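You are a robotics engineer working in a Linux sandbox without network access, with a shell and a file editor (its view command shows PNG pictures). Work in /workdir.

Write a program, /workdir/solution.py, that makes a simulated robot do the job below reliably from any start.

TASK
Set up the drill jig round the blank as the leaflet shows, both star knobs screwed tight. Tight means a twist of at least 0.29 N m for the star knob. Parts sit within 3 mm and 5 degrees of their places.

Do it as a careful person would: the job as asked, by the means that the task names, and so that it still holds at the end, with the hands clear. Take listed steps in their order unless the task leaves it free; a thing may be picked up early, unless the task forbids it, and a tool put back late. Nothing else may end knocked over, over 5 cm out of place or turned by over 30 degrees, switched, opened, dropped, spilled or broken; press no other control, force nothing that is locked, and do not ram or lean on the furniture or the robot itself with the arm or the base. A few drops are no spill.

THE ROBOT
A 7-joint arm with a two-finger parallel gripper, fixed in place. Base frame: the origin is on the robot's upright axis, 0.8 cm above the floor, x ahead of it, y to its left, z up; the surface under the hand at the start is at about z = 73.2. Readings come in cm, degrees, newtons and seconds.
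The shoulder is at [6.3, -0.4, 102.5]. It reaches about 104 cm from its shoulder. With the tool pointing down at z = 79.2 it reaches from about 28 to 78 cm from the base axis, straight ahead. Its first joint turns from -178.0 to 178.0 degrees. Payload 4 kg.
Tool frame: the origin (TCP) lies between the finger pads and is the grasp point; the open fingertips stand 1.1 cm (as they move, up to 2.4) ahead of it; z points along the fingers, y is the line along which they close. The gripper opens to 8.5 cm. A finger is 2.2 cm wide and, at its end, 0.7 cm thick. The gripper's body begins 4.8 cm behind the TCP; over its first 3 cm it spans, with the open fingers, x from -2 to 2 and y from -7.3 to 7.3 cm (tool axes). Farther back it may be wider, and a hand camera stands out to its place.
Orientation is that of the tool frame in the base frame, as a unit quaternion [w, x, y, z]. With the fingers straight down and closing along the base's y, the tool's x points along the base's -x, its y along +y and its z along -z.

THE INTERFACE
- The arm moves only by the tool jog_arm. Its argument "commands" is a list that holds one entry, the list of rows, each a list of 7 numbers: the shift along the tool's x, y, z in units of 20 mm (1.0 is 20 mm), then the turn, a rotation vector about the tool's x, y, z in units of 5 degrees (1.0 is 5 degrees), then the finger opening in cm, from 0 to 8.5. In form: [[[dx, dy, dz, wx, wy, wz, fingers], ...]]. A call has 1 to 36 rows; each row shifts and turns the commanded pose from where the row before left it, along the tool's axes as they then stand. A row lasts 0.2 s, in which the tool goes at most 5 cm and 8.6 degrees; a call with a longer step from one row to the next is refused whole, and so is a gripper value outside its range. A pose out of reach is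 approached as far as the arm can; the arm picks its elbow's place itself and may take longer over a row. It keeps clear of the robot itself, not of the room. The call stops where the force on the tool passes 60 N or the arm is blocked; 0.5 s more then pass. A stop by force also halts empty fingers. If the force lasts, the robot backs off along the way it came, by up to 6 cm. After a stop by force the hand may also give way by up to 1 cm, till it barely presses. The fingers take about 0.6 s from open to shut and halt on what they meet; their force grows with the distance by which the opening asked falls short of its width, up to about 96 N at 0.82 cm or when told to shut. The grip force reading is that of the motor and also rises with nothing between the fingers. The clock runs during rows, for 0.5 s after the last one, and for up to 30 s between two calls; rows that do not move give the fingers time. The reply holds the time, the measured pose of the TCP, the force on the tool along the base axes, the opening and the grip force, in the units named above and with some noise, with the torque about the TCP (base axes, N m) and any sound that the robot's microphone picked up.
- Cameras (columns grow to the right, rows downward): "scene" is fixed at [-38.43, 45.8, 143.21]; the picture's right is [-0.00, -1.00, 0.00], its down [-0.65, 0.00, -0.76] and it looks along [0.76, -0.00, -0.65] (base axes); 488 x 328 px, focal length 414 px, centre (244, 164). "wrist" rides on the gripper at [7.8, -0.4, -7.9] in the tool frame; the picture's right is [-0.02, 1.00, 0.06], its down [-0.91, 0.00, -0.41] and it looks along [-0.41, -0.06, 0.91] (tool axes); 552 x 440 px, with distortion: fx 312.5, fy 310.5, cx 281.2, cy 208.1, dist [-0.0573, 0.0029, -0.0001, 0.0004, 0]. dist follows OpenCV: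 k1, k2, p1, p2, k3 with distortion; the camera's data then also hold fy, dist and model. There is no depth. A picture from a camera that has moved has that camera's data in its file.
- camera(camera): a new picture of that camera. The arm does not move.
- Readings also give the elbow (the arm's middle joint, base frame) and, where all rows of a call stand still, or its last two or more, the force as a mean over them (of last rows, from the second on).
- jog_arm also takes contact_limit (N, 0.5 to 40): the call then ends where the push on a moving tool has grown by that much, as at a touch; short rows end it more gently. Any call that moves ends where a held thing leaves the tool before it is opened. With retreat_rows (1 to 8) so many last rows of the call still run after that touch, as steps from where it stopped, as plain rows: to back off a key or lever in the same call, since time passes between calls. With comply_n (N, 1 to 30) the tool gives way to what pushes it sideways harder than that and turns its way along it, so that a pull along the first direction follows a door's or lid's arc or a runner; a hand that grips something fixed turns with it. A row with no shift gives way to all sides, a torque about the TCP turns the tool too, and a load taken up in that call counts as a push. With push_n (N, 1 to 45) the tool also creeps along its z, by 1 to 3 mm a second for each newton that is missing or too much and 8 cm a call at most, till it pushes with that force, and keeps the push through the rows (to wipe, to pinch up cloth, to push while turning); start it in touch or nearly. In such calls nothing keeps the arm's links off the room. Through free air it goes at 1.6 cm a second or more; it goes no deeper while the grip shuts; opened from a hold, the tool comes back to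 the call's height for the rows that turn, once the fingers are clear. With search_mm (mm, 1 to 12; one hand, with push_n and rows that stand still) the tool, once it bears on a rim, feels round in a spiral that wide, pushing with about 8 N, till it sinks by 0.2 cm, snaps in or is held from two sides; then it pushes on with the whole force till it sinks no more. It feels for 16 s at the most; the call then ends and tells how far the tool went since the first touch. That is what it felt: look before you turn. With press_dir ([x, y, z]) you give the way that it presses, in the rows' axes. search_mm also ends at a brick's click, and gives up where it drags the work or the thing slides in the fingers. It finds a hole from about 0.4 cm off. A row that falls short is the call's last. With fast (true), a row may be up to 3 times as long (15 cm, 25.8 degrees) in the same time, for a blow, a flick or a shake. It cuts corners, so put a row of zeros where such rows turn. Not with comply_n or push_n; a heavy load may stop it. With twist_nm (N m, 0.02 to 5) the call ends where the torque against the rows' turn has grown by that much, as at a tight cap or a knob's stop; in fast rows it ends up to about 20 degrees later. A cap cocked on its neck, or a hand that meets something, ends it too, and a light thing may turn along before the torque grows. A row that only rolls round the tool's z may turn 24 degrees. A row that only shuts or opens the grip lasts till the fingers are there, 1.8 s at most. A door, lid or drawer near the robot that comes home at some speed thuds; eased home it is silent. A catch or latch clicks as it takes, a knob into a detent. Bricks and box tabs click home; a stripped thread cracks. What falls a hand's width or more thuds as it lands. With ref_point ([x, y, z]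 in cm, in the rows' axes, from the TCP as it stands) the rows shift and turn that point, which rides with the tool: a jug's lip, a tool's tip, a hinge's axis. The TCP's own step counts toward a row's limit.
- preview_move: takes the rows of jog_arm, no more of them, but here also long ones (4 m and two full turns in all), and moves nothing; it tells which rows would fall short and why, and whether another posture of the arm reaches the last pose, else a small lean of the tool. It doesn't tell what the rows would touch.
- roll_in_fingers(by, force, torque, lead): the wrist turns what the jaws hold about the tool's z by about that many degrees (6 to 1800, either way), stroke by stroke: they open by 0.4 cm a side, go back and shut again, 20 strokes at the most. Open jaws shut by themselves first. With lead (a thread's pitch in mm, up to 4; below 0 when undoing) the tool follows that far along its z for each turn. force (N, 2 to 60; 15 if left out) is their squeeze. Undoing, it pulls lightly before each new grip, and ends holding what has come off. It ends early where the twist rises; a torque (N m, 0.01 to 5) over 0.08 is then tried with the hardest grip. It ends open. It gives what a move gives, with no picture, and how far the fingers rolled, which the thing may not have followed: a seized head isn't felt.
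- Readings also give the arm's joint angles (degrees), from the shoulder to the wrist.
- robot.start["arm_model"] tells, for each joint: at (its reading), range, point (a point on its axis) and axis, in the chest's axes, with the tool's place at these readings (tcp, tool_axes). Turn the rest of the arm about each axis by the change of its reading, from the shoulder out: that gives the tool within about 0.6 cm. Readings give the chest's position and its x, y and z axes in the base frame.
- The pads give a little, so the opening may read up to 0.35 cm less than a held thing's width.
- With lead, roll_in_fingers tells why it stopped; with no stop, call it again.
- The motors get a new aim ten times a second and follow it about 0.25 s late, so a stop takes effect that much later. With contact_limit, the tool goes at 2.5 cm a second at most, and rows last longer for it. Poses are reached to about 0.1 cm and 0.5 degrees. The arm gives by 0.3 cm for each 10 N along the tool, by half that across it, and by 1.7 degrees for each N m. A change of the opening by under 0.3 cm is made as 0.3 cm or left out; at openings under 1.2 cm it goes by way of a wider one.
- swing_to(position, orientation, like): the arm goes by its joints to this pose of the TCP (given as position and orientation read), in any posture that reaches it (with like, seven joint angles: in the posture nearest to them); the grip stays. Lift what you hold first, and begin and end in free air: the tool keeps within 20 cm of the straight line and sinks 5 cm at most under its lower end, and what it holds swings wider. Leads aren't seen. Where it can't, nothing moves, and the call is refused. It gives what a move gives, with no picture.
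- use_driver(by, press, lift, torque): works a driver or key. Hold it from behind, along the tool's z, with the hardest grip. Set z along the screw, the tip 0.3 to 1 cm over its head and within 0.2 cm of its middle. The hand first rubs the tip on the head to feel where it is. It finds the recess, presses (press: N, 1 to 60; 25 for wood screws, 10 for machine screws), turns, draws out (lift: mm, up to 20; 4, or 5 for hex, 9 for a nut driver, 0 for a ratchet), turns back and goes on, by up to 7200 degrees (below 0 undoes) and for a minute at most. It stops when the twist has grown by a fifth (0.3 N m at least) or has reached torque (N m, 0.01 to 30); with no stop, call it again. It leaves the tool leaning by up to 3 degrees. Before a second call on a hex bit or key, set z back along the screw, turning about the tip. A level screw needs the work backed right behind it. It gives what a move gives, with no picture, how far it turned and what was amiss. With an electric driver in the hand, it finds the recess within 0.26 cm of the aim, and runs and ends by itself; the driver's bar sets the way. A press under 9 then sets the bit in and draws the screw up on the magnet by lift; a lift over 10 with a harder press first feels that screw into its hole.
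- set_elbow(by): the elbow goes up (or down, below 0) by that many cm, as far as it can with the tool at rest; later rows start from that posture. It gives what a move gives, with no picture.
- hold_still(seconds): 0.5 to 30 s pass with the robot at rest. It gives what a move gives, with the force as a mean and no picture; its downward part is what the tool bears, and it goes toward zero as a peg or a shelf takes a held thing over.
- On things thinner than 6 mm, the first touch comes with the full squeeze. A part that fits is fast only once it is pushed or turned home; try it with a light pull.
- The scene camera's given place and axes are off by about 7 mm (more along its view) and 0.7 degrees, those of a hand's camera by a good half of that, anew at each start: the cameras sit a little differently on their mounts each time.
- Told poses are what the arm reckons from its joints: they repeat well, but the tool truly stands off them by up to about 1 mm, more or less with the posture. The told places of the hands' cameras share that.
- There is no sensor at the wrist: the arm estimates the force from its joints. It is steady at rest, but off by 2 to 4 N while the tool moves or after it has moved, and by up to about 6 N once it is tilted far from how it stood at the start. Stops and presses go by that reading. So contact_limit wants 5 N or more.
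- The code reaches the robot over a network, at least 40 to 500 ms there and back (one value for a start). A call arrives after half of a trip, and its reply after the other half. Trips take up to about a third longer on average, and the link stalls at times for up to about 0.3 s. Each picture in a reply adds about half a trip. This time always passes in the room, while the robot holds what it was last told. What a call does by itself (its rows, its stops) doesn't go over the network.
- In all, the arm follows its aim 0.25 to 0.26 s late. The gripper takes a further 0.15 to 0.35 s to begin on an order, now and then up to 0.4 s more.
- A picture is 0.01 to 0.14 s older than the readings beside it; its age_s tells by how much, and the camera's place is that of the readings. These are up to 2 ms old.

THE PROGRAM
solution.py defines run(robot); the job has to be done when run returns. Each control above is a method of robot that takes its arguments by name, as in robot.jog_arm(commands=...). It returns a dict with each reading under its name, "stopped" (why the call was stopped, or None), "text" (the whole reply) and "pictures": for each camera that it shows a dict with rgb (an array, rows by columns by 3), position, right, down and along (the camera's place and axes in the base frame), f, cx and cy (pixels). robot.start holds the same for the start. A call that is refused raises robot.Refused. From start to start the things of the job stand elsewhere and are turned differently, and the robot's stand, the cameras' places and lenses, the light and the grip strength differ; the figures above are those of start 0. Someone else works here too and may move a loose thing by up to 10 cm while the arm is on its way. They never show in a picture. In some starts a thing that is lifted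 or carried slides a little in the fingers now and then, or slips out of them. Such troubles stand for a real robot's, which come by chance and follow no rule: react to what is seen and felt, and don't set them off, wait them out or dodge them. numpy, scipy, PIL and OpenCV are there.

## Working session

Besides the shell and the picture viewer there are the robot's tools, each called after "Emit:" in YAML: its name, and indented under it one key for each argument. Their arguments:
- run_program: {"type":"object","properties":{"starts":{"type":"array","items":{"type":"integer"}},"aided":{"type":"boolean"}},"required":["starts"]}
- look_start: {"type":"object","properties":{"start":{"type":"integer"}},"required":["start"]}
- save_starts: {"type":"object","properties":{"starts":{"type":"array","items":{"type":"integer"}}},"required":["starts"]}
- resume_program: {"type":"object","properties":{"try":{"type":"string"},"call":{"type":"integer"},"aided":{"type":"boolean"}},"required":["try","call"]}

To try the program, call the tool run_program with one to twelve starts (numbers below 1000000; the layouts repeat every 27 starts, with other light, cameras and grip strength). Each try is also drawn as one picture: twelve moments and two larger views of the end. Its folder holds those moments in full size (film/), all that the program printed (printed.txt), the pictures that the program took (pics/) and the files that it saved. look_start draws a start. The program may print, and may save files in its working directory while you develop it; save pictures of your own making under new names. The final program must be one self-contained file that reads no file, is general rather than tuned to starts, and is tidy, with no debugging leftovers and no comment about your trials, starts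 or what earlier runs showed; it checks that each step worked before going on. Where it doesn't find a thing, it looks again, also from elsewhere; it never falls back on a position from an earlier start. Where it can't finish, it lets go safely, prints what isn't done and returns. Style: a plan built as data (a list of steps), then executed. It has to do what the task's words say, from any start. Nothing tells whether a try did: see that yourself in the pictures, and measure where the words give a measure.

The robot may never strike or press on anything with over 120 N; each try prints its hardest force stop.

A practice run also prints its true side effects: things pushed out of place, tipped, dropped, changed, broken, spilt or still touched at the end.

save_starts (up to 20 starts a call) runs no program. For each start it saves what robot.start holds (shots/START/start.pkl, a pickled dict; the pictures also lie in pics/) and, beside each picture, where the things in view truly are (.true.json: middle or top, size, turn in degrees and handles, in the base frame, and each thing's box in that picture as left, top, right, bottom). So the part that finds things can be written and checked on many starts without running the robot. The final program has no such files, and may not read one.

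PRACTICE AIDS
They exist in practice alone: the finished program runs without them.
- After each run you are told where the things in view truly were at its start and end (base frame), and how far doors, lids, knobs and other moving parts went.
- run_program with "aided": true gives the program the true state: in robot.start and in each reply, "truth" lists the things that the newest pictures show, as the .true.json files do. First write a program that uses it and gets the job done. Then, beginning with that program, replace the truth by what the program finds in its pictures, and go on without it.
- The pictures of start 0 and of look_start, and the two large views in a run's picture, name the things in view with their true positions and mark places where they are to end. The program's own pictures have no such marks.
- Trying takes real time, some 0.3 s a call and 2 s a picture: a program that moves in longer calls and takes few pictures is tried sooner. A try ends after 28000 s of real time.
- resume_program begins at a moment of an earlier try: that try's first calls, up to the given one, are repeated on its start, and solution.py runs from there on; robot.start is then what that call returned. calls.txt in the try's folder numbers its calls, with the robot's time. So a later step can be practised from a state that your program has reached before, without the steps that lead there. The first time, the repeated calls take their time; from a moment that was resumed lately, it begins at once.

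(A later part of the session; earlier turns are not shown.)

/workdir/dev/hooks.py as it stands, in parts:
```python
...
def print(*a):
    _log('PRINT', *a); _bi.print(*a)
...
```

```bash
cd /workdir && cat src/c_arm.py src/d_bench.py
```

```text
# ---------------------------------------------------------------- the arm

WRIST = ((3.9, -7.5), (4.8, -13))   # its radius behind a z of the tool
BUMPS = (((8.3, 0, -9), 3), ((6, 3, -13.5), 2.4), ((6, -3, -13.5), 2.4), ((-3.6, 0, -9.3), 2.8))  # balls round the cameras and a plug


def hand_axes(azimuth, tilt=0., lean=0.):
    """Fingers down, the camera toward the azimuth; tilt swings the fingers that way, lean across it."""
    return Rotation.from_euler("ZYX", [azimuth, -tilt, lean + 180], degrees=True).as_matrix()


def hand_angles(axes):
    azimuth, pitch, roll = Rotation.from_matrix(axes).as_euler("ZYX", degrees=True)
    return np.array([azimuth, -pitch, wrap(roll - 180)])


def hand_boxes(opening):
    """The gripper as boxes in the tool's frame: half their size in x and y, and their front in z."""
    pad, tip = opening / 2, tip_reach(opening)
    return ((1.1, pad + .75, tip), (1.1, pad + 1.4, tip - .8), (1.1, pad + 2.2, tip - 2.2),
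            (2, pad + 3.2, tip - 3.6), (2, pad / 2 + 5.2, -3.6), (2, pad / 4.5 + 6.4, -5))


@cache
def hand_skin(opening):
    """Points on the hand, in the tool's frame."""
    points = [[i * x, j * y, z] for x, y, z in hand_boxes(opening) for i in (-1, 0, 1) for j in (-1, 1)]
    points += product((-2, 2), np.arange(-4.5, 5, 1.8), (-4.8, -7))
    rings = [ring((z - back) * UP, radius) for radius, z in WRIST for back in (0, 2.5, 5)]
    rings += [ring(centre + size * np.sin(a) * UP, size * np.cos(a)) for centre, size in BUMPS for a in (.2, .8, 1.3)]
    return np.vstack([points, np.vstack(rings)[::7, :3]])


def hand_gaps(pose, points, opening, width=None):
    """How far points are from the hand, with its fingers anywhere between an opening and a width."""
    p = pose.local(points)
    x, y, z = np.abs(p[:, 0]), np.abs(p[:, 1]), p[:, 2]
    between = np.minimum((width or opening) / 2 - y, z + 5)
    gaps = [np.max([x - half, y - far, z - front, -8.8 - z, between], 0) for half, far, front in hand_boxes(opening)]
    gaps += [np.maximum(np.hypot(x, y) - radius, z - front) for radius, front in WRIST]
    return np.min(gaps + [norm(p - centre) - size for centre, size in BUMPS], 0)


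class Arm:
    """Moves the tool and keeps what it holds, in the tool's frame."""

    def __init__(self, robot):
        self.robot, self.held, self.fingers = robot, None, WIDE
        self.note(robot.start)
        self.mount = Mount(robot.start, robot.start["pictures"]["wrist"])
        model = robot.start["arm_model"]
        joints = np.array(model["point"])
        self.shoulder = np.array([*joints[0, :2], joints[1, 2]]) + robot.start["chest position"]
        self.upper, self.fore, self.hand = norm(np.diff([*joints[1::2], model["tcp"]], axis=0))

    def note(self, reading):
        self.pose, self.opening, self.joints = tool_pose(reading), reading["opening"], reading["joint angles"]
        if self.held and (self.opening < self.held.width - .7 or "left the tool" in reading["text"]):
            name, self.held = self.held.kind.name, None
            raise Trouble(f"the {name} left the fingers")
        return reading

    def bearing(self, point):
        return heading(point - self.shoulder)

    def overreach(self, pose):
        return norm(pose.backed(self.hand).at - self.shoulder) - (self.upper + self.fore - .8)

    def twist(self, pose):
        """How far the camera is turned from pointing away from the robot."""
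        return wrap(heading(pose.axes[:, 0]) - self.bearing(pose.at))

    def cramp(self, pose):
        """By how many degrees a joint would go too far, or the wrist be too straight, with the elbow up."""
        wrist = pose.backed(self.hand).at - self.shoulder
        upper, fore, span = self.upper, self.fore, norm(wrist)
        shoulder = arccos(wrist[2] / span) - arccos((upper ** 2 + span ** 2 - fore ** 2) / (2 * upper * span))
        elbow = arccos((span ** 2 - upper ** 2 - fore ** 2) / (2 * upper * fore))
        under, _, forearm = (rot_z(heading(wrist)) @ turn([0, shoulder + elbow, 0])).T @ pose.axes
        return max(6 - shoulder, elbow - 139, arccos(forearm[2]) - 111, arccos(under[2]) - 84, abs(heading(forearm)) - 150)

    def reaches(self, pose, rise=0.):
        near = max(self.overreach(pose), self.overreach(pose.raised(rise))) <= 0
        return near and abs(self.twist(pose)) < 125 and self.cramp(pose) < -5

    def within_reach(self, pose):
        """The pose, tilted less and drawn toward the robot as far as need be."""
        while self.cramp(pose) > 0 and pose.axes[2, 2] > -.99:
            pose = Pose(pose.at, turn(2 * np.cross(UP, pose.axes[:, 2])) @ pose.axes)
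        while self.overreach(pose) > 0:
            pose = Pose(pose.at - .2 * rot_z(self.bearing(pose.at))[:, 0], pose.axes)
        return pose

    def plumb(self, point, ahead, spare=0.):
        """The pose with a point so far ahead of the TCP, the hand turned as now and as upright as the reach allows."""
        level, upright = rot_z(self.bearing(point))[:, 1], hand_axes(heading(self.pose.axes[:, 0]))
        poses = [Pose(point, turn(-tilt * level) @ upright).backed(ahead) for tilt in np.arange(0, 20, .5)]
        return next((pose for pose in poses if self.overreach(pose) < -spare), poses[-1])

    def path(self, goals, stride):
        """Poses a row apart that lead through the goals, turning the way that the last joint allows."""
        def numbers(pose):
            azimuth = self.bearing(pose.at) + middle + wrap(self.twist(pose) - middle)
            return np.array([*pose.at, azimuth, *hand_angles(pose.axes)[1:]])

        middle, poses = np.clip(wrap(self.twist(self.pose) - self.joints[6]), -40, 40), [self.pose]
        for goal in goals:
            a, b = numbers(poses[-1]), numbers(goal)
            count = int(max(norm((b - a)[:3]) / stride, np.abs(b - a)[3:].sum() / 8.2)) + 1
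            poses += [Pose(x[:3], hand_axes(*x[3:])) for x in np.linspace(a, b, count + 1)[1:]]
        return poses

    def jog(self, rows, **options):
        rows = [[*map(float, row), float(self.fingers)] for row in rows]
        return self.note(self.robot.jog_arm(commands=[rows], **options))

    def follow(self, goals, stride, **options):
        """Go through poses; tell why the tool was stopped, if it was."""
        poses = self.path(goals, stride)
        rows = [[*a.local(b.at) / 2, *Rotation.from_matrix(a.axes.T @ b.axes).as_rotvec(degrees=True) / 5]
                for a, b in zip(poses, poses[1:])]
        stops = (self.jog(rows[first:first + 36], **options)["stopped"] for first in range(0, len(rows), 36))
        return next(filter(None, stops), None)

    def move(self, *goals, stride=4.):
        """Go through poses in free air. After a push the arm's aim lies deeper than the tool, which takes a second go."""
        for rest in (goals, goals[-1:]):
            stopped = self.follow(rest, stride)
            if stopped:
                raise Trouble(f"the arm {stopped}")
            if not .4 < norm(self.pose.at - goals[-1].at) < 4.5:
                break
        if norm(self.pose.at - goals[-1].at) > .7:
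            raise Trouble("the arm fell short of its goal")

    def touches(self, goal, force, stride=.14):
        """Go to a pose; tell whether a push of that force ended the move."""
        stride = max(stride, norm(goal.at - self.pose.at) / 35)
        return bool(self.follow([goal], stride, contact_limit=force))

    def lower(self, height, force, stride=.14):
        """Go straight down to a height, or till the push has grown to a force."""
        self.touches(self.pose.raised(height - self.pose.at[2]), force, stride)

    def nudge(self, shift):
        return self.jog(np.tile([*shift @ self.pose.axes / 4, 0, 0, 0], (2, 1)))

    def bear_down(self, height, force):
        """Press down to a height or up to a force, steering against the arm's sideways give; then ease off."""
        start = aim = self.pose.at
        for _ in range(28):
            shift = (start - self.pose.at) * [1, 1, 0] - rot_z(self.bearing(start)) @ [.04, 0, .22]
            reading, aim = self.nudge(shift), aim + shift
            if reading["stopped"]:
                return
            if self.pose.at[2] < height or reading["wrist_force"][2] > force:
                break
        self.nudge(self.pose.at - aim)

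    def rise(self, distance, stride=1.5):
        self.move(self.within_reach(self.pose.raised(distance)), stride=stride)

    def push(self, force, rows, **options):
        """Press straight down during rows."""
        return self.jog(rows, push_n=force, press_dir=(-UP @ self.pose.axes).tolist(), **options)

    def right_elbow(self):
        """Bring the elbow back up if it has wandered sideways."""
        if abs(self.joints[2]) > 30:
            with suppress(self.robot.Refused):
                self.note(self.robot.set_elbow(by=30))

    def grip(self, opening):
        self.fingers = min(opening, WIDE)
        self.jog(np.zeros((1, 6)))

    def release(self):
        self.held = None
        self.grip(self.opening + 1.1)

    def look(self):
        return View(self.robot.camera(camera="wrist")["pictures"]["wrist"], self.mount, self.opening)

    def viewpoint(self, target, distance, azimuth, tilt):
        """The pose whose camera has a point in the middle of its picture."""
        axes = hand_axes(azimuth, tilt)
        return Pose(target - axes @ (distance * self.mount.axes[:, 2] + self.mount.at), axes)


# ---------------------------------------------------------------- the bench

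class Bench:
    """Knows where things are, and moves the arm among them."""

    def __init__(self, arm):
        self.arm = arm
        self.base = self.leaflet = self.table = None
        self.loose, self.done = [], []
        self.clutter = np.zeros((0, 3))

    @property
    def level(self):
        return self.base.at[2] if self.base else TABLE_GUESS

    def seat(self, step):
        return replace(self.base, kind=step.kind, at=self.base.world(step.seat))

    def jig(self):
        return [self.base] + [self.seat(step) for step in self.done]

    def obstacles(self, near, distance=22, skip=None):
        """Points on the known things round a place."""
        points = np.vstack([self.leaflet.points] + [body.skin() for body in self.jig() + self.loose if body is not skip])
        return points[norm((points - near)[:, :2]) < distance]

    def relief(self, margin):
        """A function that tells how high things stand within a margin round points."""
        def cells(points):
            return tuple(np.moveaxis((2 * (points - self.base.at)[..., :2] + 140).round().astype(int).clip(0, 280), -1, 0))

        tops, heights = np.vstack([self.obstacles(self.base.at, 65), self.clutter]), np.full((281, 281), self.level)
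        np.maximum.at(heights, cells(tops), tops[:, 2])
        heights = ndimage.maximum_filter(heights, int(4 * margin) + 1)
        return lambda points: heights[cells(points)]

    def route(self, poses, load, margin):
        """Bend a straight path sideways and upward into the lowest short one that keeps a load off all things."""
        relief, places, tolls = self.relief(margin), [], []
        shifts = np.outer(np.arange(-30, 31) / 2, rot_z(heading(poses[-1].at - poses[0].at))[:, 1])
        for pose in poses:
            points = pose.world(load) + shifts[:, None]
            lifts = (relief(points) + margin - points[..., 2]).max(1).clip(0)
            places.append(pose.at + shifts + np.outer(lifts, UP))
            brink = (5 - self.table.margin(points[:, -1])).clip(0) if self.arm.held else 0
            tolls.append(1 + (lifts - lifts.min()) / 2 + brink + 10 * self.arm.overreach(Pose(places[-1], pose.axes)).clip(0))
        totals, choices = 1e6 * norm(shifts), []
        for before, after, toll in zip(places, places[1:], tolls[1:]):
            lengths = norm((after[:, None] - before)[..., :2])
            sums = totals + np.hypot(lengths, margin) * toll[:, None] + 1e6 * (lengths > 2 * margin)
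            totals = sums.min(1)
            choices.append(sums.argmin(1))
        lanes = [len(shifts) // 2]
        for choice in reversed(choices):
            lanes.insert(0, choice[lanes[0]])
        count = np.arange(len(poses))
        places = np.array(places)[count, lanes]
        places[:, 2] = np.max(places[:, 2] - 1.5 * margin * (np.abs(count - count[:, None]) - .5).clip(0), 1)
        return [self.arm.within_reach(Pose(place, pose.axes)) for place, pose in zip(places, poses)]

    def travel(self, goal):
        """Take the empty hand to a pose, well over the top of the jig."""
        arm = self.arm
        arm.right_elbow()
        poses = [pose.raised(max(0, self.level + 15 - pose.at[2])) for pose in arm.path([goal], 3.5)]
        arm.move(*(self.route(poses, hand_skin(WIDE), 2.5) if self.leaflet else poses), goal, stride=4.5)

    def carry(self, goal):
        """Take the held part to a pose slowly and no higher than need be, so that a fall does no harm."""
        arm = self.arm
        poses = [pose.raised(self.level - pose.at[2]) for pose in arm.path([goal], 1.3)]
        load = np.vstack([hand_skin(arm.held.width), arm.held.skin(), arm.held.middle])
        arm.move(*self.route(poses, load, 1.5 if arm.held.kind.block else 1), goal, stride=2)

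    def view_from(self, target, distance, azimuth, tilt):
        """Look at a point, with less tilt if the arm would be cramped."""
        poses = [self.arm.viewpoint(target, distance, azimuth, less) for less in range(tilt, -1, -2)]
        self.travel(self.arm.within_reach(next((pose for pose in poses if self.arm.cramp(pose) < -8), poses[-1])))
        return self.arm.look()

    def sight_base(self):
        """A first view of the base: where the scene camera shows it, or else anywhere round the hand."""
        arm, height = self.arm, TABLE_GUESS + BASE.face
        scene = View(arm.robot.camera(camera="scene")["pictures"]["scene"])
        spotted = spot_base(scene, Chart(arm.shoulder, np.eye(3), 100, 100, .3), height)
        sweep = [arm.shoulder * [1, 1, 0] + rot_z(arm.bearing(arm.pose.at) + angle) @ [56, 0, height]
                 for angle in (0, 25, -25, 50, -50)]
        for place in ([spotted.top] if spotted else []) + sweep:
            view = self.view_from(place, 38, arm.bearing(place), 20)
            base = outline_base(view, place)
            if base:
                return view, base
        raise Trouble("the jig base was not found")

    def find_jig(self):
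        """Find the base, calibrate the hand camera on it and find the leaflet."""
        arm, sights = self.arm, [self.sight_base()]
        top, outward = sights[0][1].top, arm.bearing(sights[0][1].at)
        for side, tilt in ((0, 24), (-110, 0), (-50, 0), (50, 0), (110, 0)):
            view = self.view_from(top - rot_z(outward + side)[:, 0], 25, outward + side, tilt)
            sights.append((view, outline_base(view, top)))
        views, sights = [view for view, _ in sights], [sight for sight in sights if sight[1]]
        base = calibrate(arm.mount, sights)
        if len(sights) < 4 or base.match < .75:
            raise Trouble("the views of the jig base do not agree")
        self.base, self.leaflet = base, find_leaflet(views, base, outward)
        if not self.leaflet:
            raise Trouble("the leaflet was not found")

    def survey(self):
        """Look the whole table over for the jig, the parts that are still needed and other things."""
        if not self.leaflet:
            self.find_jig()
        leaflet, views, self.arm.fingers = self.leaflet, [], WIDE
        for depth, side, tilt in ((-6, 9, 30), (-4, 27, 32), (-24, 24, 10), (-24, 8, 24),
                                  (-24, -8, 8), (-24, -24, 24), (-4, -27, 32), (-6, -9, 30)):
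            views.append(self.view_from(leaflet.at + leaflet.axes @ [depth, side, 0], 31, heading(leaflet.axes[:, 0]), tilt))
            views[-1].mask(leaflet.points)
        chart = Chart(leaflet.at - 10 * leaflet.axes[:, 0], leaflet.axes, 30, 46, .12)
        first, self.table = not self.table, self.table or Table(views, chart, self.base)
        self.follow_jig(views, chart)
        wanted = [step.kind for step in PLAN if step not in self.done]
        found = find_parts(views, chart, self.base, self.table, wanted)
        self.loose = [body for body in self.loose if body.tip] + [body for body in found if first or any(
            old.kind is body.kind and not old.tip and norm(old.at - body.at) < 1 for old in self.loose)]
        self.clutter = find_clutter(views, chart, [self.base] + self.loose, self.table)
        places = [body.middle for body in found + [self.seat(PLAN[len(self.done)])] if body not in self.loose]
        for kind in wanted:
            if sum(body.kind is kind for body in self.loose) < wanted.count(kind):
                self.hunt(kind, views, chart, places)
                self.clutter = find_clutter(views, chart, [self.base] + self.loose, self.table)

    def follow_jig(self, views, chart):
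        """Find the base anew if it has been shifted."""
        field = chart.edge_field(views, self.base.top[2])
        tries = [fit(body, views, [.5, .5, 0, 0, 0, 2]) for body in [self.base] + candidates(chart, field, self.base, 3)]
        best = max(tries, key=lambda body: body.match)
        if norm(best.at - self.base.at) > .4 or abs(wrap(best.yaw - self.base.yaw, 180)) > 2:
            self.base = replace(best, axes=rot_z(self.base.yaw + wrap(best.yaw - self.base.yaw, 180)))

    def hunt(self, kind, views, chart, places):
        """Seek a part that has fallen or been moved, and look closely at the likeliest places."""
        model, known, seen = replace(self.base, kind=kind), self.jig() + self.loose, []
        places = spot_colour(model, views, chart, known, self.table)[:8] + places
        guesses = [find_fallen(model, place, views, self.table, known, 6) for place in places]
        while guesses and len(seen) < 3 and all(body.match < .68 for body in seen):
            guess = max(guesses, key=lambda body: body.match)
            guesses = [body for body in guesses if norm(body.middle - guess.middle) > 1.5 and body.match > guess.match - .15]
            seen.append(self.inspect(guess))
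        best = max(seen, key=lambda body: body.match, default=None)
        if best and best.match > .55:
            self.loose.append(best)

    def inspect(self, guess):
        """A part near a guess, in whatever attitude close views from three sides show."""
        arm, place, options = self.arm, guess.middle, []
        points = self.obstacles(place, 35)
        for side, tilt in product(range(-100, 101, 25), range(0, 61, 12)):
            pose = arm.viewpoint(place, 22 + guess.size / 2, arm.bearing(place) + side, tilt)
            sight = pose.axes @ arm.mount.axes[:, 2]
            screened = norm(self.leaflet.points[:, None] - place + np.outer(range(4, 22, 2), sight)).min() < 1.5
            if arm.reaches(pose) and not screened and hand_gaps(pose, points, WIDE).min(initial=9) > 2:
                options.append((tilt * (1 + abs(side) / 100), sight, pose))
        if len(options) < 3:
            return guess
        chosen = max(combinations(options, 3), key=lambda three: min(
            .6, *(norm(a[1] - b[1]) for a, b in combinations(three, 2))) - sum(option[0] for option in three) / 600)
        views, arm.fingers = [], WIDE
        for _, _, pose in chosen:
            self.travel(pose)
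            views.append(arm.look())
        body = find_fallen(replace(self.base, kind=guess.kind), place, views, self.table, self.jig() + self.loose, 16)
        if body.kind in (PIN, SPACER, WASHER) and body.tip > 110:
            body = body.flipped()
        if body.tip < (2 if body.kind.block else 8):
            body = body.posed(body.middle, rot_z(body.yaw))
        gap = body.skin()[:, 2].min() - self.level
        return replace(body, at=body.at - gap * (gap < .3) * UP)

    def refind(self, part, view):
        """A loose part as a close view shows it, or None if it is no longer there."""
        if part.tip:
            seen = fit(part, [view], [.3, .3], (8, 5, 3, 2))
            return part if seen.match > .35 and norm(seen.at - part.at) < .5 else None
        chart = Chart(part.at, np.eye(3), part.size + 3, part.size + 3, .08)
        near = norm((chart.points - part.at)[..., :2]) < 1.5
        found = [fit(body, [view], [.5, .5, 0, 0, 0, 3 * bool(part.kind.block or part.kind.lobes)], (4, 3, 2, 2))
                 for body in [part] + candidates(chart, chart.edge_field([view, view], part.top[2]), part, 2, near)]
        found = [body if norm(body.at - part.at) < .4 else confirm(body, [view], self.table) for body in found]
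        best = max(found, key=lambda body: body.match)
        return best if best.match > .45 else None

    def track_jig(self, view):
        """Bring the base up to date with a close view."""
        others = self.jig()[1:] + ([view.tool.carry(self.arm.held)] if self.arm.held else [])
        base = fit(self.base, [view], [.5, .5, .05, 0, 0, 2], (10, 6, 3, 2), others)
        if base.match < .5:
            raise Trouble("the jig is not where it was")
        self.base = replace(base, at=np.array([*base.at[:2], self.level]))
        return base

    def free_spots(self, size):
        """Spots for a part on the table, the roomiest and nearest first."""
        chart = Chart(self.table.at, self.table.axes, *self.table.half, 1)
        spots = chart.points + self.level * UP
        room = np.minimum(ndimage.distance_transform_edt(self.relief(.5)(spots) <= self.level), self.table.margin(spots) - 2)
        far = norm((spots - self.arm.shoulder)[..., :2])
        cost = norm(spots - self.arm.pose.at) - 12 * np.minimum(room - size, 3) + 5 * (far - 63).clip(0)
        good = (room > 1.9) & (far > 36) & (far < 73) & (np.indices(far.shape).sum(0) % 2 == 0)
        return spots[good][np.argsort(cost[good])]
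```

```bash
cd /workdir && cat dev/hooks.py dev/x5.py dev/x4.py dev/k2.sh dev/span.sh dev/around.sh dev/build.sh
```

```text
# ---- DEV HOOKS (not part of the final file)
import pickle as _pk, traceback as _tb, builtins as _bi
np.set_printoptions(precision=2, suppress=True, linewidth=220)
_LOG = {}
def _log(*a):
    if 'txt' not in _LOG: _LOG['txt'] = open(_LOG.get('name', 'log.txt'), 'w')
    _bi.print(*a, file=_LOG['txt'], flush=True)
def print(*a):
    _log('PRINT', *a); _bi.print(*a)
def _s(x):
    if isinstance(x, Body): return '<%s %s y%.1f t%.1f m%.2f>' % (x.kind.name, x.at, x.yaw, np.degrees(np.arccos(np.clip(x.axes[2, 2], -1, 1))), x.match)
    if isinstance(x, Pose): return '<%s %s>' % (x.at, hand_angles(x.axes))
    if isinstance(x, Step): return '#%d:%s' % (PLAN.index(x), x.kind.name)
    if isinstance(x, View): return 'view'
    if isinstance(x, float): return '%.2f' % x
    return str(x)[:80]
class _Rec:
    def __init__(s, robot, save=True):
        s._r, s.start, s.Refused, s._n, s._p = robot, robot.start, robot.Refused, 0, 0
        s._f = open('log.pkl', 'wb') if save else None
        s._dump('start', {}, robot.start)
    def _dump(s, name, k, o):
        if not s._f: return
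        o = dict(o); o['pictures'] = {c: {**p, 'rgb': cv2.imencode('.png', np.asarray(p['rgb']))[1]} for c, p in o.get('pictures', {}).items()}
        _pk.dump((name, k, o), s._f); s._f.flush()
    def __getattr__(s, name):
        def call(**k):
            o = getattr(s._r, name)(**k); s._n += 1; s._dump(name, k, o)
            opt = {a: b for a, b in k.items() if a not in ('commands', 'press_dir')}
            if name == 'camera':
                s._p += 1; _log('    %d pic %d' % (s._n, s._p)); _LOG['truth'] = o.get('truth')
            elif 'position' in o:
                _LOG['truth'] = o.get('truth') or _LOG.get('truth')
                r = k['commands'][0] if 'commands' in k else [[0]]
                _log('    %d t%.0f %s n%d g%.1f %s -> %s F%s M%s op%.2f/%.0f %s' % (s._n, o['t'], name[:4], len(r), r[-1][-1], opt or '', _s(tool_pose(o)), np.round(o['wrist_force']), np.array(o['moment']), o['opening'], o['grasp_force'], (o['stopped'] or '')[-90:]), o.get('fingers rolled', ''), 'SHORT' * ('out of reach' in o['text']), 'J%s' % np.round(o['joint angles']).astype(int))
            else: _log('    %d %s %s' % (s._n, name, o['text'][:300]))
            return o
        return call
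def _trace(cls, name, after=None):
    f = getattr(cls, name, None)
    if not f: return
    def g(self, *a, **k):
        if not after: _log(name, *map(_s, a))
        r = f(self, *a, **k)
        if after: _log(' ', name, *map(_s, a), '=>', _s(r), after(self, r))
        return r
    setattr(cls, name, g)
def _true(b):
    T = _LOG.get('truth')
    if not T or b is None: return ''
    t = min(T, key=lambda t: norm(b.middle - t['centre']) + 5 * (t['name'].split()[-1] != b.kind.name.split()[-1]))
    return 'TRUE %s err %s tilt %s yaw %s' % (t['name'], np.array([*(b.middle - t['centre'])[:2], b.at[2] - t['foot_top_z'][0]]), t.get('tilt'), t.get('yaw'))
for _n in ('attempt', 'pick', 'set_down', 'insert', 'tighten', 'let_go'): _trace(Fitter, _n)
_trace(Fitter, 'see_held', lambda s, r: _s(s.arm.held) + _s(s.arm.pose.carry(s.arm.held)) + _true(s.arm.pose.carry(s.arm.held)))
_trace(Fitter, 'close_on', lambda s, r: _s(s.arm.held))
_trace(Fitter, 'proud', lambda s, r: _true(s.bench.seat([p for p in PLAN if p not in s.bench.done][0])) if len(s.bench.done) < len(PLAN) else '')
_trace(Fitter, 'press', lambda s, r: _true(s.bench.seat([p for p in PLAN if p not in s.bench.done][0])))
_trace(Fitter, 'check_tip', lambda s, r: 'tip %.3f' % (s.arm.opening / s.bench.base.scale))
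_trace(Fitter, 'start_thread', lambda s, r: '')
_trace(Bench, 'inspect', lambda s, r: _true(r))
_trace(Bench, 'refind', lambda s, r: _true(r))
_trace(Bench, 'track_jig', lambda s, r: _true(r))
_trace(Bench, 'survey', lambda s, r: '\n     ' + '\n     '.join(map(_s, s.loose)))
_trace(Bench, 'find_jig', lambda s, r: '%s s%.3f %s' % (_s(s.base), s.base.scale, s.arm.mount.error))
_run = run
def run(robot, save=True):
    try: _run(_Rec(robot, save))
    except Exception: print(_tb.format_exc()[-700:])
_POS = {'0': [39.4, 28.9, 103.8], '1': [31.2, 37.5, 105.8], '2': [-3.3, 44.7, 102.3], '3': [7.6, 36.9, 107.6], '4': [47.5, 9.5, 102.1], '5': [46.0, 2.4, 107.0], '6': [45.2, 8.4, 106.9], '7': [22.9, 39.8, 102.1], '8': [26.0, 37.8, 107.2], '9': [43.8, 32.1, 105.5], '10': [12.0, 48.9, 101.2], '11': [42.6, 7.9, 109.2], '12': [-1.8, 45.9, 101.8], '13': [49.1, -19.6, 102.4], '14': [-7.7, 45.3, 99.7], '15': [-8.9, 45.1, 100.9], '16': [26.7, 37.5, 108.1], '17': [45.5, 29.6, 106.4], '18': [42.3, 8.8, 106.5], '19': [44.8, 10.3, 106.0], '20': [11.0, 40.8, 99.5], '21': [13.8, 46.4, 104.8], '22': [40.4, 22.0, 109.4], '23': [19.3, 37.6, 105.3], '24': [45.8, 5.2, 103.5], '25': [17.5, 42.5, 108.3], '26': [10.9, 36.0, 110.3], '27': [35.8, 28.9, 101.9], '28': [16.4, 43.0, 108.3], '29': [33.7, 30.1, 100.2], '30': [15.2, 43.5, 104.3], '31': [45.8, 4.4, 106.1], '32': [48.3, 7.4, 102.3], '33': [45.7, 4.6, 106.2]}
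def _which(robot):
    k = min(_POS, key=lambda k: norm(np.array(_POS[k]) - robot.start['position']))
    return int(k) if norm(np.array(_POS[k]) - robot.start['position']) < .2 else -1
# injected drops; a failed step is skipped so that the later ones are still tried
_PLAIN, _NDROP = {4, 14}, 3
def _run(robot):
    n = _which(robot); rng = np.random.default_rng(int(abs(sum(robot.start['position'])) * 100) + _SEED); armed = []
    drops = [] if n in _PLAIN else list(rng.choice(16, _NDROP, replace=False))
    jog, insert, plumb = Arm.jog, Fitter.insert, Arm.plumb
    def insert2(s, step):
        armed.clear()
        if PLAN.index(step) in drops: drops.remove(PLAN.index(step)); armed.append(1)
        return insert(s, step)
    def jog2(s, rows, **k):
        if armed and s.held and not k and len(rows) > 7:
            armed.clear(); i = rng.integers(2, len(rows) - 2); _log('INJECT row', i, len(rows))
            r = s.robot.jog_arm(commands=[[[*map(float, row), 0. if j < i else float(s.held.width + .8)] for j, row in enumerate(rows[:i + 4])]])
            name, s.held = s.held.kind.name, None; s.note(r); s.fingers = s.opening
            raise Trouble('INJ ' + name)
        return jog(s, rows, **k)
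    Fitter.insert, Arm.jog = insert2, jog2
    if n < 0: Arm.plumb = lambda s, p, a, spare=0.: plumb(s, p, a, spare / 2)
    fitter = Fitter(robot)
    for step in PLAN:
        if not fitter.carry_out(step):
            print('FAILED', PLAN.index(step)); fitter.bench.done.append(step)
            if step.kind in (SPACER, PLATE, WASHER, BLANK) or not fitter.bench.table: return
    fitter.let_go(); print('END')
_SEED = 1
_seen = []
def print(*a):
    _log('PRINT', *a); t = ' '.join(map(str, a)).replace(' of the leaflet', '').replace('Picture ', 'P').replace('the ', '')
    if t not in _seen[-2:]: _bi.print(t)
    _seen.append(t)
# pins only: pushing variants
def _run(robot):
    f = Fitter(robot); arm, bench = f.arm, f.bench; n = _which(robot)
    order = [4, 22, 8, 23, 14, 0, 2, 6, 24, 11, 3, 7].index(n)
    def tr(tag, step):
        seat = bench.seat(step); T = _LOG['truth']
        t = min((t for t in T if t['name'] == 'locating pin'), key=lambda t: norm(seat.at - t['centre'])); b = [t for t in T if t['name'] == 'jig base'][0]
        _log('T', tag, 'high %.2f tilt %s yaw %s off %s base %s %s' % (t['centre'][2] - b['foot_top_z'][0] - (.7 + 1.64) * seat.scale, t['tilt'], t['yaw'], (t['centre'] - seat.at)[:2], (b['centre'] - bench.base.at)[:2], b['yaw']))
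    def drive(step, goal, spin, top):
        hold = arm.pose.at.copy(); sign = 1 if arm.joints[6] > 0 else -1
        for i in range(18):
            shift = np.array([*(hold - arm.pose.at)[:2], -.22]) - .04 * rot_z(arm.bearing(hold))[:, 0] * (i > 0)
            if i % 4 == 3: sign = -sign
            r = arm.jog(np.tile([*(shift @ arm.pose.axes) / 4, 0, 0, sign * spin / 10], (2, 1)), **({'ref_point': arm.held.middle.tolist()} if spin else {}))
            tr('drift %s tool %.2f F%s' % (((arm.pose.at - hold) @ rot_z(arm.bearing(hold)))[:2], arm.pose.at[2] - goal.at[2], np.round(r['wrist_force'])), step)
            if r['wrist_force'][2] > top or r['stopped']: break
        arm.touches(arm.pose.raised(-.6), 3); tr('unload %.2f' % (arm.pose.at[2] - goal.at[2]), step)
    for k, step in enumerate(PLAN[2:4]):
        for again in range(3):
            try:
                if again or not bench.table: bench.survey()
                f.fetch(step); variant = (order + k) % 3; _log('VARIANT', variant)
                entry = step.entry * bench.base.scale
                pose = f.placing(arm.held, bench.seat(step), entry + 1); bench.carry(pose.raised(entry + 1))
                view = arm.look(); f.see_held(view); bench.track_jig(view)
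                goal = f.aligned(bench.seat(step)); rim = goal.at[2] + entry
                arm.move(goal.raised(entry + .8), stride=1); arm.lower(rim - 1.1, 8); tr('lower %.2f' % (rim - arm.pose.at[2]), step)
                if variant == 0: drive(step, goal, 0, 45)
                elif variant == 1: drive(step, goal, 16, 35)
                else:
                    for sign in np.array([1, -1]) * (1 if arm.joints[6] > 0 else -1):
                        arm.push(12, np.tile([0, 0, 0, 0, 0, 1.6 * sign], (15, 1)), ref_point=arm.held.middle.tolist()); tr('twist %.2f' % (arm.pose.at[2] - goal.at[2]), step)
                    arm.bear_down(goal.at[2], 28); tr('bear %.2f' % (arm.pose.at[2] - goal.at[2]), step)
                arm.release(); tr('released', step)
                seat = bench.seat(step); opening = 1.1 * seat.scale
                pose = arm.plumb(seat.top, tip_reach(opening)); arm.move(pose.raised(.75), stride=1); arm.grip(opening); tr('closed %.2f' % arm.opening, step)
                for force in (20, 40):
                    arm.bear_down(pose.at[2], force); h = arm.pose.at[2] - pose.at[2]; tr('press %.2f op %.2f' % (h, arm.opening), step)
                    arm.move(pose.raised(max(h, 0) + .4), stride=1)
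                arm.grip(3); arm.rise(3); bench.done.append(step); break
            except Trouble as t:
                print('trouble', t); f.let_go()
#!/bin/bash
# k2.sh run start pattern lines [skip]
awk "/$3/{f=1} f" /workdir/runs/$1_start$2/log.txt | sed -E "s/jog_ //; s/; the commanded[^J]*/ /; s/'//g; s/contact_limit: /cl/; s/ +/ /g; s/\. / /g; s/\.\]/]/g; s/\[ /[/g; s/ \]/]/g; s/view => (None )?//; s/TRUE [a-z ]* err/ERR/; s/, force: 20//; s/, lead: 1.5//; s/the twist at the wrist rose to the torque asked for/TIGHT/; s/[a-z][a-z 0-9:]* as was asked/STOP/; s/star //g; s/ M\[[^ ]* [^ ]* / M/; s/J\[[^ ]* [^ ]* [^ ]* ([^ ]*) [^ ]* [^ ]* /J\1,/; s/\b0\././g; s/(refind|close_on|inspect|see_held) <[^>]*>/\1/" | grep -vE "^ <|^ [0-9]+ pic| g8.5 ->|^tighten|set_ n" | tail -n +${5:-1} | cut -c1-150 | head -$4
#!/bin/bash
# span.sh run start from to : log lines between two calls, without the survey's
awk -v a=$3 -v b=$4 '/^    [0-9]+ /{n=$1} n>=a&&n<=b' /workdir/runs/$1_start$2/log.txt | /workdir/dev/short.sh | grep -vE "^ <|^ [0-9]+ pic| g8.5 ->" | cut -c1-${5:-140}
#!/bin/bash
# around.sh run start lines [nth PRINT]
f=/workdir/runs/$1_start$2/log.txt; n=$(grep -n PRINT $f | sed -n "${4:-1}p" | cut -d: -f1)
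head -$n $f | tail -$3 | /workdir/dev/short.sh
#!/bin/bash
# dev/build.sh [final] [extra.py]
cd /workdir; cat src/*.py > solution.py
if [ "$1" != final ]; then cat dev/hooks.py $1 >> solution.py; fi
python3 -c "import ast;ast.parse(open('/workdir/solution.py').read())" && wc -l solution.py
```

```bash
cd /workdir && dev/k2.sh 016 14 'attempt #14' 90
```

```text
attempt #14:knob
pick <knob [23.7 58.53 73.98] y102.9 t0.0 m0.73> #14:knob
 372 t607 n7 g6.1 -> <[23.77 58.5 82.27] [72.91 -.16 -.02]> F[-0 -0 -3] M-.06] op6.08/0 J65,-7]
 refind <knob [23.7 58.52 73.98] y101.8 t0.0 m0.62> ERR [-11.6 -3.58 -.72] tilt 0 yaw 48.0
 374 t608 n4 g5.1 {cl12} -> <[23.72 58.55 80.69] [72.91 -.16 -.02]> F[-0 1 -1] M0.15] op5.08/0 J66,-7]
 375 t611 n8 g5.1 {cl12} -> <[23.73 58.51 77.69] [72.91 .2 .28]> F[-1 1 -2] M-.04] op5.08/0 J67,-8]
 376 t612 n1 g0.0 -> <[23.69 58.54 77.77] [72.91 .27 .37]> F[-1 1 -2] M-.02] op3.81/91 J67,-8]
 close_on => None <knob [-.03 0 3.79] y-28.9 t179.7 m0.62>
insert #14:knob
 377 t617 n20 g0.0 -> <[42.58 57.38 85.85] [95.59 .32 -.18]> F[-0 -0 -2] M0.04] op3.81/90 J39,32]
 see_held<knob [42.6 57.31 82.06] y124.1 t0.2 m0.62>ERR [0 .01 2.46] tilt 0 yaw 15.0
 track_jig <jig base [36.37 63.26 73.98] y136.4 t0.0 m0.98> ERR [-.03 -.04 -.02] tilt 0 yaw -44.0
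 379 t618 n1 g0.0 -> <[42.65 57.42 85.61] [95.51 .32 -.18]> F[-1 0 -1] M-.01] op3.81/90 J39,32]
 380 t621 n13 g0.0 {cl8} -> <[42.67 57.35 84.63] [95.51 .41 .06]> F[-1 2 -3] M-.08] op3.81/90 as was asked J40,32]
 381 t627 n20 g0.0 {push_n: 8} -> <[42.68 57.38 84.55] [-101.2 -.09 .07]> F[-2 1 7] M-.07] op3.81/90 J40,-152]
 382 t628 n1 g0.0 -> <[42.69 57.39 84.55] [-101.2 -0 0]> F[-3 -1 8] M-.07] op3.81/90 J40,-152]
 383 t632 n16 g0.0 {cl5} -> <[42.69 57.39 84.55] [-101.2 -0 0]> F[-1 3 -6] M-.05] op3.81/90 J40,-152]
 start_thread => False 
 384 t633 n3 g0.0 -> <[42.55 57.23 84.52] [-101.2 .16 .02]> F[-2 2 -12] M-.09] op3.81/90 J40,-152]
 385 t634 n3 g0.0 -> <[42.54 57.23 84.53] [-101.2 .41 -.04]> F[-2 4 -14] M-.12] op3.81/90 J40,-152]
PRINT Picture 9 of the leaflet: the arm fell short of its goal.
let_go
set_down
 386 t640 n23 g0.0 -> <[32.22 56.55 84.61] [66.49 2.48 .02]> F[-2 -1 -15] M-.14] op3.81/90 stopped in row 23: the arm was blocked J64,-10]
set_down
 387 t641 n14 g0.0 -> <[32.33 56.6 84.6] [66.33 2.73 -.01]> F[-1 -2 -13] M-.01] op3.81/90 at 74 N (the readings are from after the stop) J64,-10]
 388 t643 n1 g4.9 -> <[32.38 56.61 84.68] [66.33 2.83 -.07]> F[-0 1 -3] M-.2] op4.91/0 J64,-10]
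 389 t645 n4 g4.9 -> <[32.23 56.66 91.82] [66.33 2.83 -.07]> F[-0 -0 -2] M-.05] op4.91/0 J58,-8]
 inspect => <knob [32.72 56.57 80.94] y155.1 t9.7 m0.74> ERR [.09 .02 1.34] tilt 0 yaw -6.0
 survey => None 
attempt #14:knob
 412 t712 n14 g5.1 -> <[32.41 56.66 84.68] [67.41 -.32 .35]> F[1 0 -3] M-.07] op5.13/0 J59,0]
 413 t713 n2 g5.1 {cl12} -> <[32.4 56.65 83.99] [67.41 .03 -.16]> F[0 1 -2] M-.06] op5.13/0 J60,0]
 414 t779 roll n1 g0.0 {by: 1080, torque: .35} -> <[32.41 56.7 83.93] [-112.68 -.03 -.67]> F[-1 1 -2] M-.17] op5.32/0 900.0 J61,-162]
 415 t780 n1 g5.3 {cl12} -> <[32.39 56.71 83.93] [-112.68 .06 .1]> F[-1 1 -1] M-.18] op5.32/0 J61,-163]
 416 t842 roll n1 g0.0 {by: 1080, torque: .35} -> <[32.4 56.68 83.9] [-113 .1 -.06]> F[-1 0 -3] M-.02] op5.40/0 720.0 J61,-164]
 417 t843 n1 g5.4 {cl12} -> <[32.4 56.68 83.91] [-113 .1 -.06]> F[-1 0 -3] M-.01] op5.40/0 J61,-164]
 418 t897 roll n1 g0.0 {by: 1080, torque: .35} -> <[32.47 56.41 83.82] [11.14 -.08 .35]> F[0 2 -3] M-.03] op5.37/0 TIGHT 450.0 J62,-53]
 419 t898 n1 g5.4 {cl12} -> <[32.47 56.4 84.09] [11.14 -.08 .35]> F[-0 2 -4] M-.1] op5.32/0 J62,-53]
 420 t904 roll n1 g0.0 {by: 15, torque: .65} -> <[32.51 56.17 84.04] [-3.44 -.24 .45]> F[-1 2 -1] M0.01] op5.48/0 15.0 J62,-66]
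 421 t904 n1 g5.5 {cl12} -> <[32.52 56.2 84.08] [-3.44 -0 0]> F[-1 1 -2] M-.12] op5.48/0 J62,-66]
 422 t910 roll n1 g0.0 {by: 15, torque: .65} -> <[32.37 55.74 84.27] [-18.64 .34 .06]> F[1 2 -2] M-.11] op5.51/0 15.0 J63,-80]
 423 t911 n1 g5.5 {cl12} -> <[32.39 55.72 83.92] [-18.64 -.38 .17]> F[0 1 -2] M0.06] op5.51/0 J64,-79]
 424 t924 roll n1 g0.0 {by: 15, torque: .65} -> <[31.87 54.96 84.11] [-31.44 -.18 -.64]> F[-0 1 -1] M-.12] op5.51/0 TIGHT .0 J65,-91]
 425 t925 n3 g5.5 -> <[31.93 54.97 88.11] [-31.44 -.18 -.64]> F[1 2 -3] M-.13] op5.51/0 J62,-91]
PRINT Picture 9 of the leaflet: the jig is not where it was.
let_go
 427 t926 n2 g5.5 -> <[31.93 54.95 92.02] [-31.44 -.18 -.64]> F[1 1 -3] M0.08] op5.51/0 J59,-91]
 inspect => <knob [31.16 55.17 80.14] y-7.2 t8.7 m0.79> ERR [-.13 -.01 .54] tilt 0 yaw -27.0
 survey => None 
attempt #14:knob
 450 t994 n15 g5.1 -> <[31.49 55.26 84.89] [64.42 -.1 .06]> F[0 0 -4] M-.03] op5.13/0 J65,1]
 451 t995 n2 g5.1 {cl12} -> <[31.56 55.16 83.97] [64.42 -.1 .06]> F[-1 1 -3] M0.05] op5.13/0 J66,1]
 452 t1008 roll n1 g0.0 {by: 1080, torque: .35} -> <[31.63 55.16 83.92] [64.52 .03 .25]> F[0 -2 -1] M-.15] op5.43/0 TIGHT .0 J66,1]
 453 t1009 n1 g5.4 {cl12} -> <[31.63 55.16 83.91] [64.52 .03 .25]> F[0 -2 -1] M-.15] op5.43/0 J66,1]
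 454 t1021 roll n1 g0.0 {by: 15, torque: .65} -> <[31.4 55.12 84.05] [61.18 -.1 .06]> F[-0 1 -3] M0.1] op5.43/0 TIGHT .0 J66,-2]
 455 t1023 n3 g5.4 -> <[31.41 55.17 88.1] [61.18 -.1 .06]> F[-1 1 -3] M-.14] op5.43/0 J63,-2]
 track_jig <jig base [30.97 63.69 73.97] y92.9 t0.0 m0.97> ERR [-.03 -.01 -.03] tilt 0 yaw -87.0
 proud #14:knob => .11 ERR [0 -.03 .42] tilt 0 yaw -29.0
attempt #15:knob
pick <knob [7.41 70.12 73.98] y55.4 t0.0 m0.73> #15:knob
 457 t1028 n12 g6.1 -> <[7.43 70.15 82.26] [79.29 -0 0]> F[0 2 -1] M0.03] op6.16/0 J30,-10]
 refind <knob [7.54 69.99 73.98] y-1.2 t0.0 m0.62> ERR [.04 -.11 -.02] tilt 0 yaw 88.0
 459 t1029 n4 g5.1 {cl12} -> <[7.58 70.05 80.67] [79.29 -0 0]> F[-0 1 -0] M-.04] op5.16/0 J32,-10]
 460 t1032 n8 g5.1 {cl12} -> <[7.61 69.95 77.76] [79.29 -0 0]> F[-0 2 -2] M-.09] op5.16/0 J34,-10]
 461 t1033 n1 g0.0 -> <[7.52 69.96 77.88] [79.29 .02 -.16]> F[0 2 1] M-.2] op3.75/96 J35,-10]
 close_on => None <knob [.03 -0 3.9] y80.5 t180.0 m0.62>
set_down
 462 t1037 n15 g0.0 -> <[20.4 62.07 78.86] [80.83 .16 .01]> F[-1 2 -2] M-.03] op3.75/95 J59,3]
 463 t1040 n13 g0.0 {cl6} -> <[20.43 62.13 77.88] [80.83 .17 -.15]> F[-1 0 4] M-.07] op3.75/94 J60,3]
 464 t1042 n1 g4.8 -> <[20.43 62.1 77.87] [80.83 -0 0]> F[-0 1 -2] M-.07] op4.83/0 J59,3]
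 465 t1044 n5 g4.8 -> <[20.41 62.04 81.52] [80.83 -0 0]> F[-2 0 -2] M0.06] op4.89/0 J58,3]
pick <knob [20.39 62.1 73.98] y-.0 t0.0 m0.62> #15:knob
 466 t1047 n5 g6.1 -> <[20.4 62.07 82.3] [77.82 -.02 .16]> F[-2 -0 -2] M0.01] op6.16/0 J58,0]
 refind <knob [20.34 62.14 73.98] y0.2 t0.0 m0.59> ERR [-.16 -.06 -.02] tilt 0 yaw 91.0
 468 t1049 n4 g5.1 {cl12} -> <[20.37 62.19 80.62] [77.82 -.02 .16]> F[-1 0 -3] M0.15] op5.16/0 J58,0]
 469 t1051 n8 g5.1 {cl12} -> <[20.36 62.13 77.81] [78.07 .11 -.23]> F[-1 0 -3] M0] op5.16/0 J60,0]
 470 t1053 n1 g0.0 -> <[20.37 62.13 77.83] [78.07 .18 -.14]> F[-1 0 -3] M0] op3.73/98 J60,0]
 close_on => None <knob [-0 -0 3.85] y77.8 t179.8 m0.59>
set_down
 471 t1054 n3 g0.0 -> <[20.36 62.06 78.8] [78.07 .18 -.14]> F[-0 0 -4] M0] op3.73/98 J59,0]
 472 t1057 n13 g0.0 {cl6} -> <[20.36 62.18 77.81] [78.07 .11 -.23]> F[0 1 -2] M-.08] op3.73/97 as was asked J60,0]
 473 t1059 n1 g4.8 -> <[20.36 62.18 77.8] [78.07 .11 -.23]> F[0 1 -3] M-.07] op4.81/0 J60,0]
 474 t1060 n5 g4.8 -> <[20.34 62.09 81.84] [78.07 .09 -.07]> F[1 1 -4] M-.07] op4.81/0 J58,0]
pick <knob [20.39 62.1 73.98] y-.0 t0.0 m0.59> #15:knob
 475 t1064 n5 g6.1 -> <[20.41 62.13 82.27] [77.66 -.07 -.09]> F[-1 1 0] M-.02] op6.13/0 J57,0]
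 refind <knob [20.42 62.14 73.98] y0.8 t0.0 m0.62> ERR [.02 -.06 -.02] tilt 0 yaw 92.0
 477 t1065 n4 g5.1 {cl12} -> <[20.42 62.16 80.68] [78.3 -.07 -.09]> F[-0 1 -1] M0.01] op5.13/0 J58,0]
 478 t1067 n8 g5.1 {cl12} -> <[20.38 62.11 77.71] [77.66 .32 .03]> F[0 1 -0] M-.06] op5.13/0 J60,0]
 479 t1069 n1 g0.0 -> <[20.37 62.12 77.75] [77.66 .39 .12]> F[-0 1 -1] M-.08] op3.67/95 J60,0]
```

```bash
cd /workdir && dev/k2.sh 016 41 'insert #14' 40 | cut -c1-135; grep find_jig runs/016_start41/log.txt runs/016_start14/log.txt runs/013_start14/log.txt | cut -c1-150
```

```text
insert #14:knob
INJECT row 5 20
 455 t939 n9 g4.6 -> <[32.97 53.92 78.78] [84.73 .23 .25]> F[-0 0 -1] M0.02] op4.65/0 J69,11]
PRINT Picture 9 of the leaflet: INJ knob.
let_go
 456 t941 n7 g4.7 -> <[32.88 53.9 91.93] [84.57 .24 .09]> F[1 2 -1] M-.07] op4.58/0 J61,13]
 inspect => <knob [32.8 55.19 74.18] y9.4 t8.5 m0.76> ERR [-2.62 -7.07 -.52] tilt 0 yaw 48.0
 survey => None 
attempt #14:knob
pick <knob [32.8 55.19 74.18] y9.4 t8.5 m0.76> #14:knob
 479 t1002 n17 g6.1 -> <[32.41 54.74 82.34] [63.36 8.23 -1.31]> F[0 -1 0] M0.07] op6.12/0 J79,-1]
 refind <knob [32.8 55.19 74.18] y9.4 t8.5 m0.76> ERR [-2.62 -7.07 -.52] tilt 0 yaw 48.0
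 481 t1003 n4 g5.1 {cl12} -> <[32.49 54.68 80.86] [63.88 8.22 -1.34]> F[0 1 0] M0.09] op5.11/0 J79,0]
 482 t1006 n8 g5.1 {cl12} -> <[32.49 54.74 77.9] [63.97 8.55 -1.69]> F[2 2 0] M0.04] op5.11/0 J80,0]
 483 t1008 n1 g0.0 -> <[32.5 54.74 77.92] [63.97 8.55 -1.69]> F[2 1 -0] M0.12] op3.81/89 J80,0]
 close_on => None <knob [-.02 -0 3.78] y54.1 t179.8 m0.76>
insert #14:knob
 484 t1011 n13 g0.0 -> <[42.56 57.27 85.76] [94.3 -0 0]> F[-1 0 2] M0.08] op3.81/89 J39,35]
 see_held<knob [42.54 57.34 81.98] y41.0 t0.2 m0.59>ERR [-.06 .04 2.38] tilt 0 yaw 15.0
 track_jig <jig base [36.46 63.28 74.04] y135.8 t0.0 m0.99> ERR [.06 -.02 .04] tilt 0 yaw -44.0
 486 t1012 n1 g0.0 -> <[42.69 57.19 85.63] [94.21 -0 0]> F[1 -2 2] M0.08] op3.81/88 J39,35]
 487 t1015 n13 g0.0 {cl8} -> <[42.77 57.3 85.01] [94.3 .56 -.1]> F[-0 -1 -0] M0.04] op3.81/88 as was asked J40,35]
 488 t1021 n20 g0.0 {push_n: 8} -> <[42.85 57.12 85.03] [-105.6 .05 .25]> F[2 -2 6] M0.04] op3.81/89 J40,-153]
 489 t1022 n1 g0.0 -> <[42.83 57.19 85.02] [-105.85 .07 .09]> F[2 0 6] M0] op3.81/89 J40,-154]
 490 t1026 n16 g0.0 {cl5} -> <[42.72 57.19 85.54] [-105.69 .02 -.16]> F[0 -2 -1] M0.04] op3.81/88 J40,-154]
 start_thread => False 
 491 t1027 n1 g0.0 -> <[42.73 57.18 85.87] [-105.69 .02 -.16]> F[0 -1 0] M-.03] op3.81/89 J39,-154]
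 492 t1033 n25 g0.0 -> <[42.81 57.21 85.81] [93 .15 -.33]> F[1 0 0] M0.04] op3.81/88 J39,33]
 see_held<knob [42.8 57.28 82.03] y40.2 t0.3 m0.59>ERR [.2 -.02 2.43] tilt 0 yaw 15.0
 track_jig <jig base [36.48 63.27 74.04] y135.8 t0.0 m0.99> ERR [.08 -.03 .04] tilt 0 yaw -44.0
 494 t1034 n1 g0.0 -> <[42.57 57.17 85.66] [92.92 .15 -.33]> F[0 -2 1] M0.07] op3.81/88 J40,33]
 495 t1037 n13 g0.0 {cl8} -> <[42.64 57.28 85] [92.92 .72 -.42]> F[1 0 -0] M0] op3.81/89 as was asked J41,33]
 496 t1043 n20 g0.0 {push_n: 8} -> <[42.7 57.21 85] [-104.79 -.22 .46]> F[1 -1 8] M0.05] op3.81/88 J41,-153]
 497 t1044 n1 g0.0 -> <[42.63 57.19 85.01] [-104.95 -.31 .53]> F[-2 -2 7] M0.04] op3.81/88 J41,-153]
 498 t1048 n16 g0.0 {cl5} -> <[42.56 57.17 85.5] [-104.79 -.13 .39]> F[-1 -1 0] M-.03] op3.81/88 J41,-153]
 start_thread => False 
 499 t1049 n1 g0.0 -> <[42.55 57.17 85.86] [-104.79 -.29 .37]> F[-0 0 -1] M-.13] op3.81/88 J41,-153]
 500 t1054 n25 g0.0 -> <[42.73 57.22 85.81] [92.43 .33 .16]> F[-1 -0 1] M0.11] op3.81/88 J39,32]
 see_held<knob [42.69 57.29 82.03] y40.0 t0.2 m0.63>ERR [.09 -.01 2.43] tilt 0 yaw 15.0
 track_jig <jig base [36.46 63.28 74.04] y135.8 t0.0 m1.00> ERR [.06 -.02 .04] tilt 0 yaw -44.0
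runs/016_start41/log.txt:  find_jig => None <jig base [36.43 63.23 74.04] y135.9 t0.0 m0.98> s0.958 [-0.05 -0.24 -0.32 -0.21  0.13 -0.25]
runs/016_start14/log.txt:  find_jig => None <jig base [36.39 63.28 73.98] y136.2 t0.0 m0.98> s0.959 [-0.14  0.31 -0.2   0.07  0.1   0.26]
runs/013_start14/log.txt:  find_jig => None <jig base [36.39 63.28 74.  ] y136.2 t0.0 m0.98> s0.958 [-0.14  0.3  -0.2   0.05  0.11  0.27]
```

```bash
cd /workdir && for r in 013 014 016; do for d in runs/${r}_start*; do echo -n "$d: "; grep -B3 "start_thread" $d/log.txt | python3 -c "
import sys,re
L=[l for l in sys.stdin if l.strip()!='--']
out=[]
for i in range(0,len(L),4):
    z=[re.search(r'<\[\s*\S+\s+\S+\s+([\d.]+)\s*\].*?F\[\s*\S+\s+\S+\s+(\S+?)\.\]',l) for l in L[i:i+3]]
    if all(z): out.append('%s dz%.2f F%s'%(L[i+3].split()[-1][0],float(z[2][1])-float(z[0][1]),z[2][2]))
print('; '.join(out))"; done; done | sed 's/runs.//'
```

```text
013_start11: T dz-0.11 F1; T dz0.01 F-2
013_start13: T dz0.00 F2; T dz0.00 F1
013_start14: T dz0.01 F-3; T dz0.01 F-2
013_start16: T dz0.00 F-1; T dz-0.01 F-1
013_start18: T dz0.01 F4; T dz0.00 F2
013_start22: T dz0.00 F-0; T dz0.01 F-0
013_start23: 
013_start24: T dz0.00 F0; T dz0.00 F2
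013_start26: T dz0.01 F-1; T dz0.00 F1
013_start4: T dz0.00 F1; T dz0.00 F-2
013_start5: T dz0.00 F-2; T dz0.01 F-1
013_start8: 
014_start0: 
014_start1: T dz0.00 F-1; T dz0.00 F-2
014_start14: T dz0.00 F-2; T dz-0.07 F-2
014_start18: F dz0.78 F3; F dz0.73 F-0; F dz0.71 F1; F dz0.79 F3; F dz0.78 F1; F dz0.68 F2; F dz0.74 F1; F dz0.88 F1; F dz0.82 F3; F dz0.81 F2; T dz0.00 F4; T dz0.00 F3
014_start2: 
014_start22: 
014_start23: 
014_start3: 
014_start4: 
014_start6: 
014_start7: F dz0.57 F-1; F dz0.55 F-2; T dz0.00 F0; T dz0.00 F1
014_start8: T dz0.00 F-2; T dz0.00 F-1
016_start14: F dz0.00 F-6
016_start22: T dz0.00 F-2; T dz0.00 F-0
016_start23: T dz0.01 F1; T dz-0.02 F1
016_start27: T dz0.00 F0; T dz0.00 F-0
016_start28: T dz0.00 F-1; T dz0.00 F-1
016_start29: T dz0.00 F-1; F dz0.77 F-1; F dz0.56 F-1; F dz0.45 F0; F dz0.48 F0; F dz0.49 F-2; F dz0.91 F-1; F dz0.58 F-0; F dz0.59 F-1; F dz0.64 F-1; F dz0.60 F-2; F dz0.66 F-2; T dz-0.04 F1
016_start30: T dz0.00 F-1; T dz0.00 F0
016_start32: 
016_start33: T dz-0.09 F1; T dz-0.02 F-0
016_start4: T dz-0.01 F0; T dz0.00 F2
016_start41: F dz0.51 F-1; F dz0.50 F0; F dz0.49 F-1; T dz0.01 F3
016_start8: F dz0.34 F-1; F dz0.35 F-2; F dz0.42 F-2; F dz0.33 F-2; F dz0.24 F-1; T dz0.00 F-2; T dz0.01 F-2
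```

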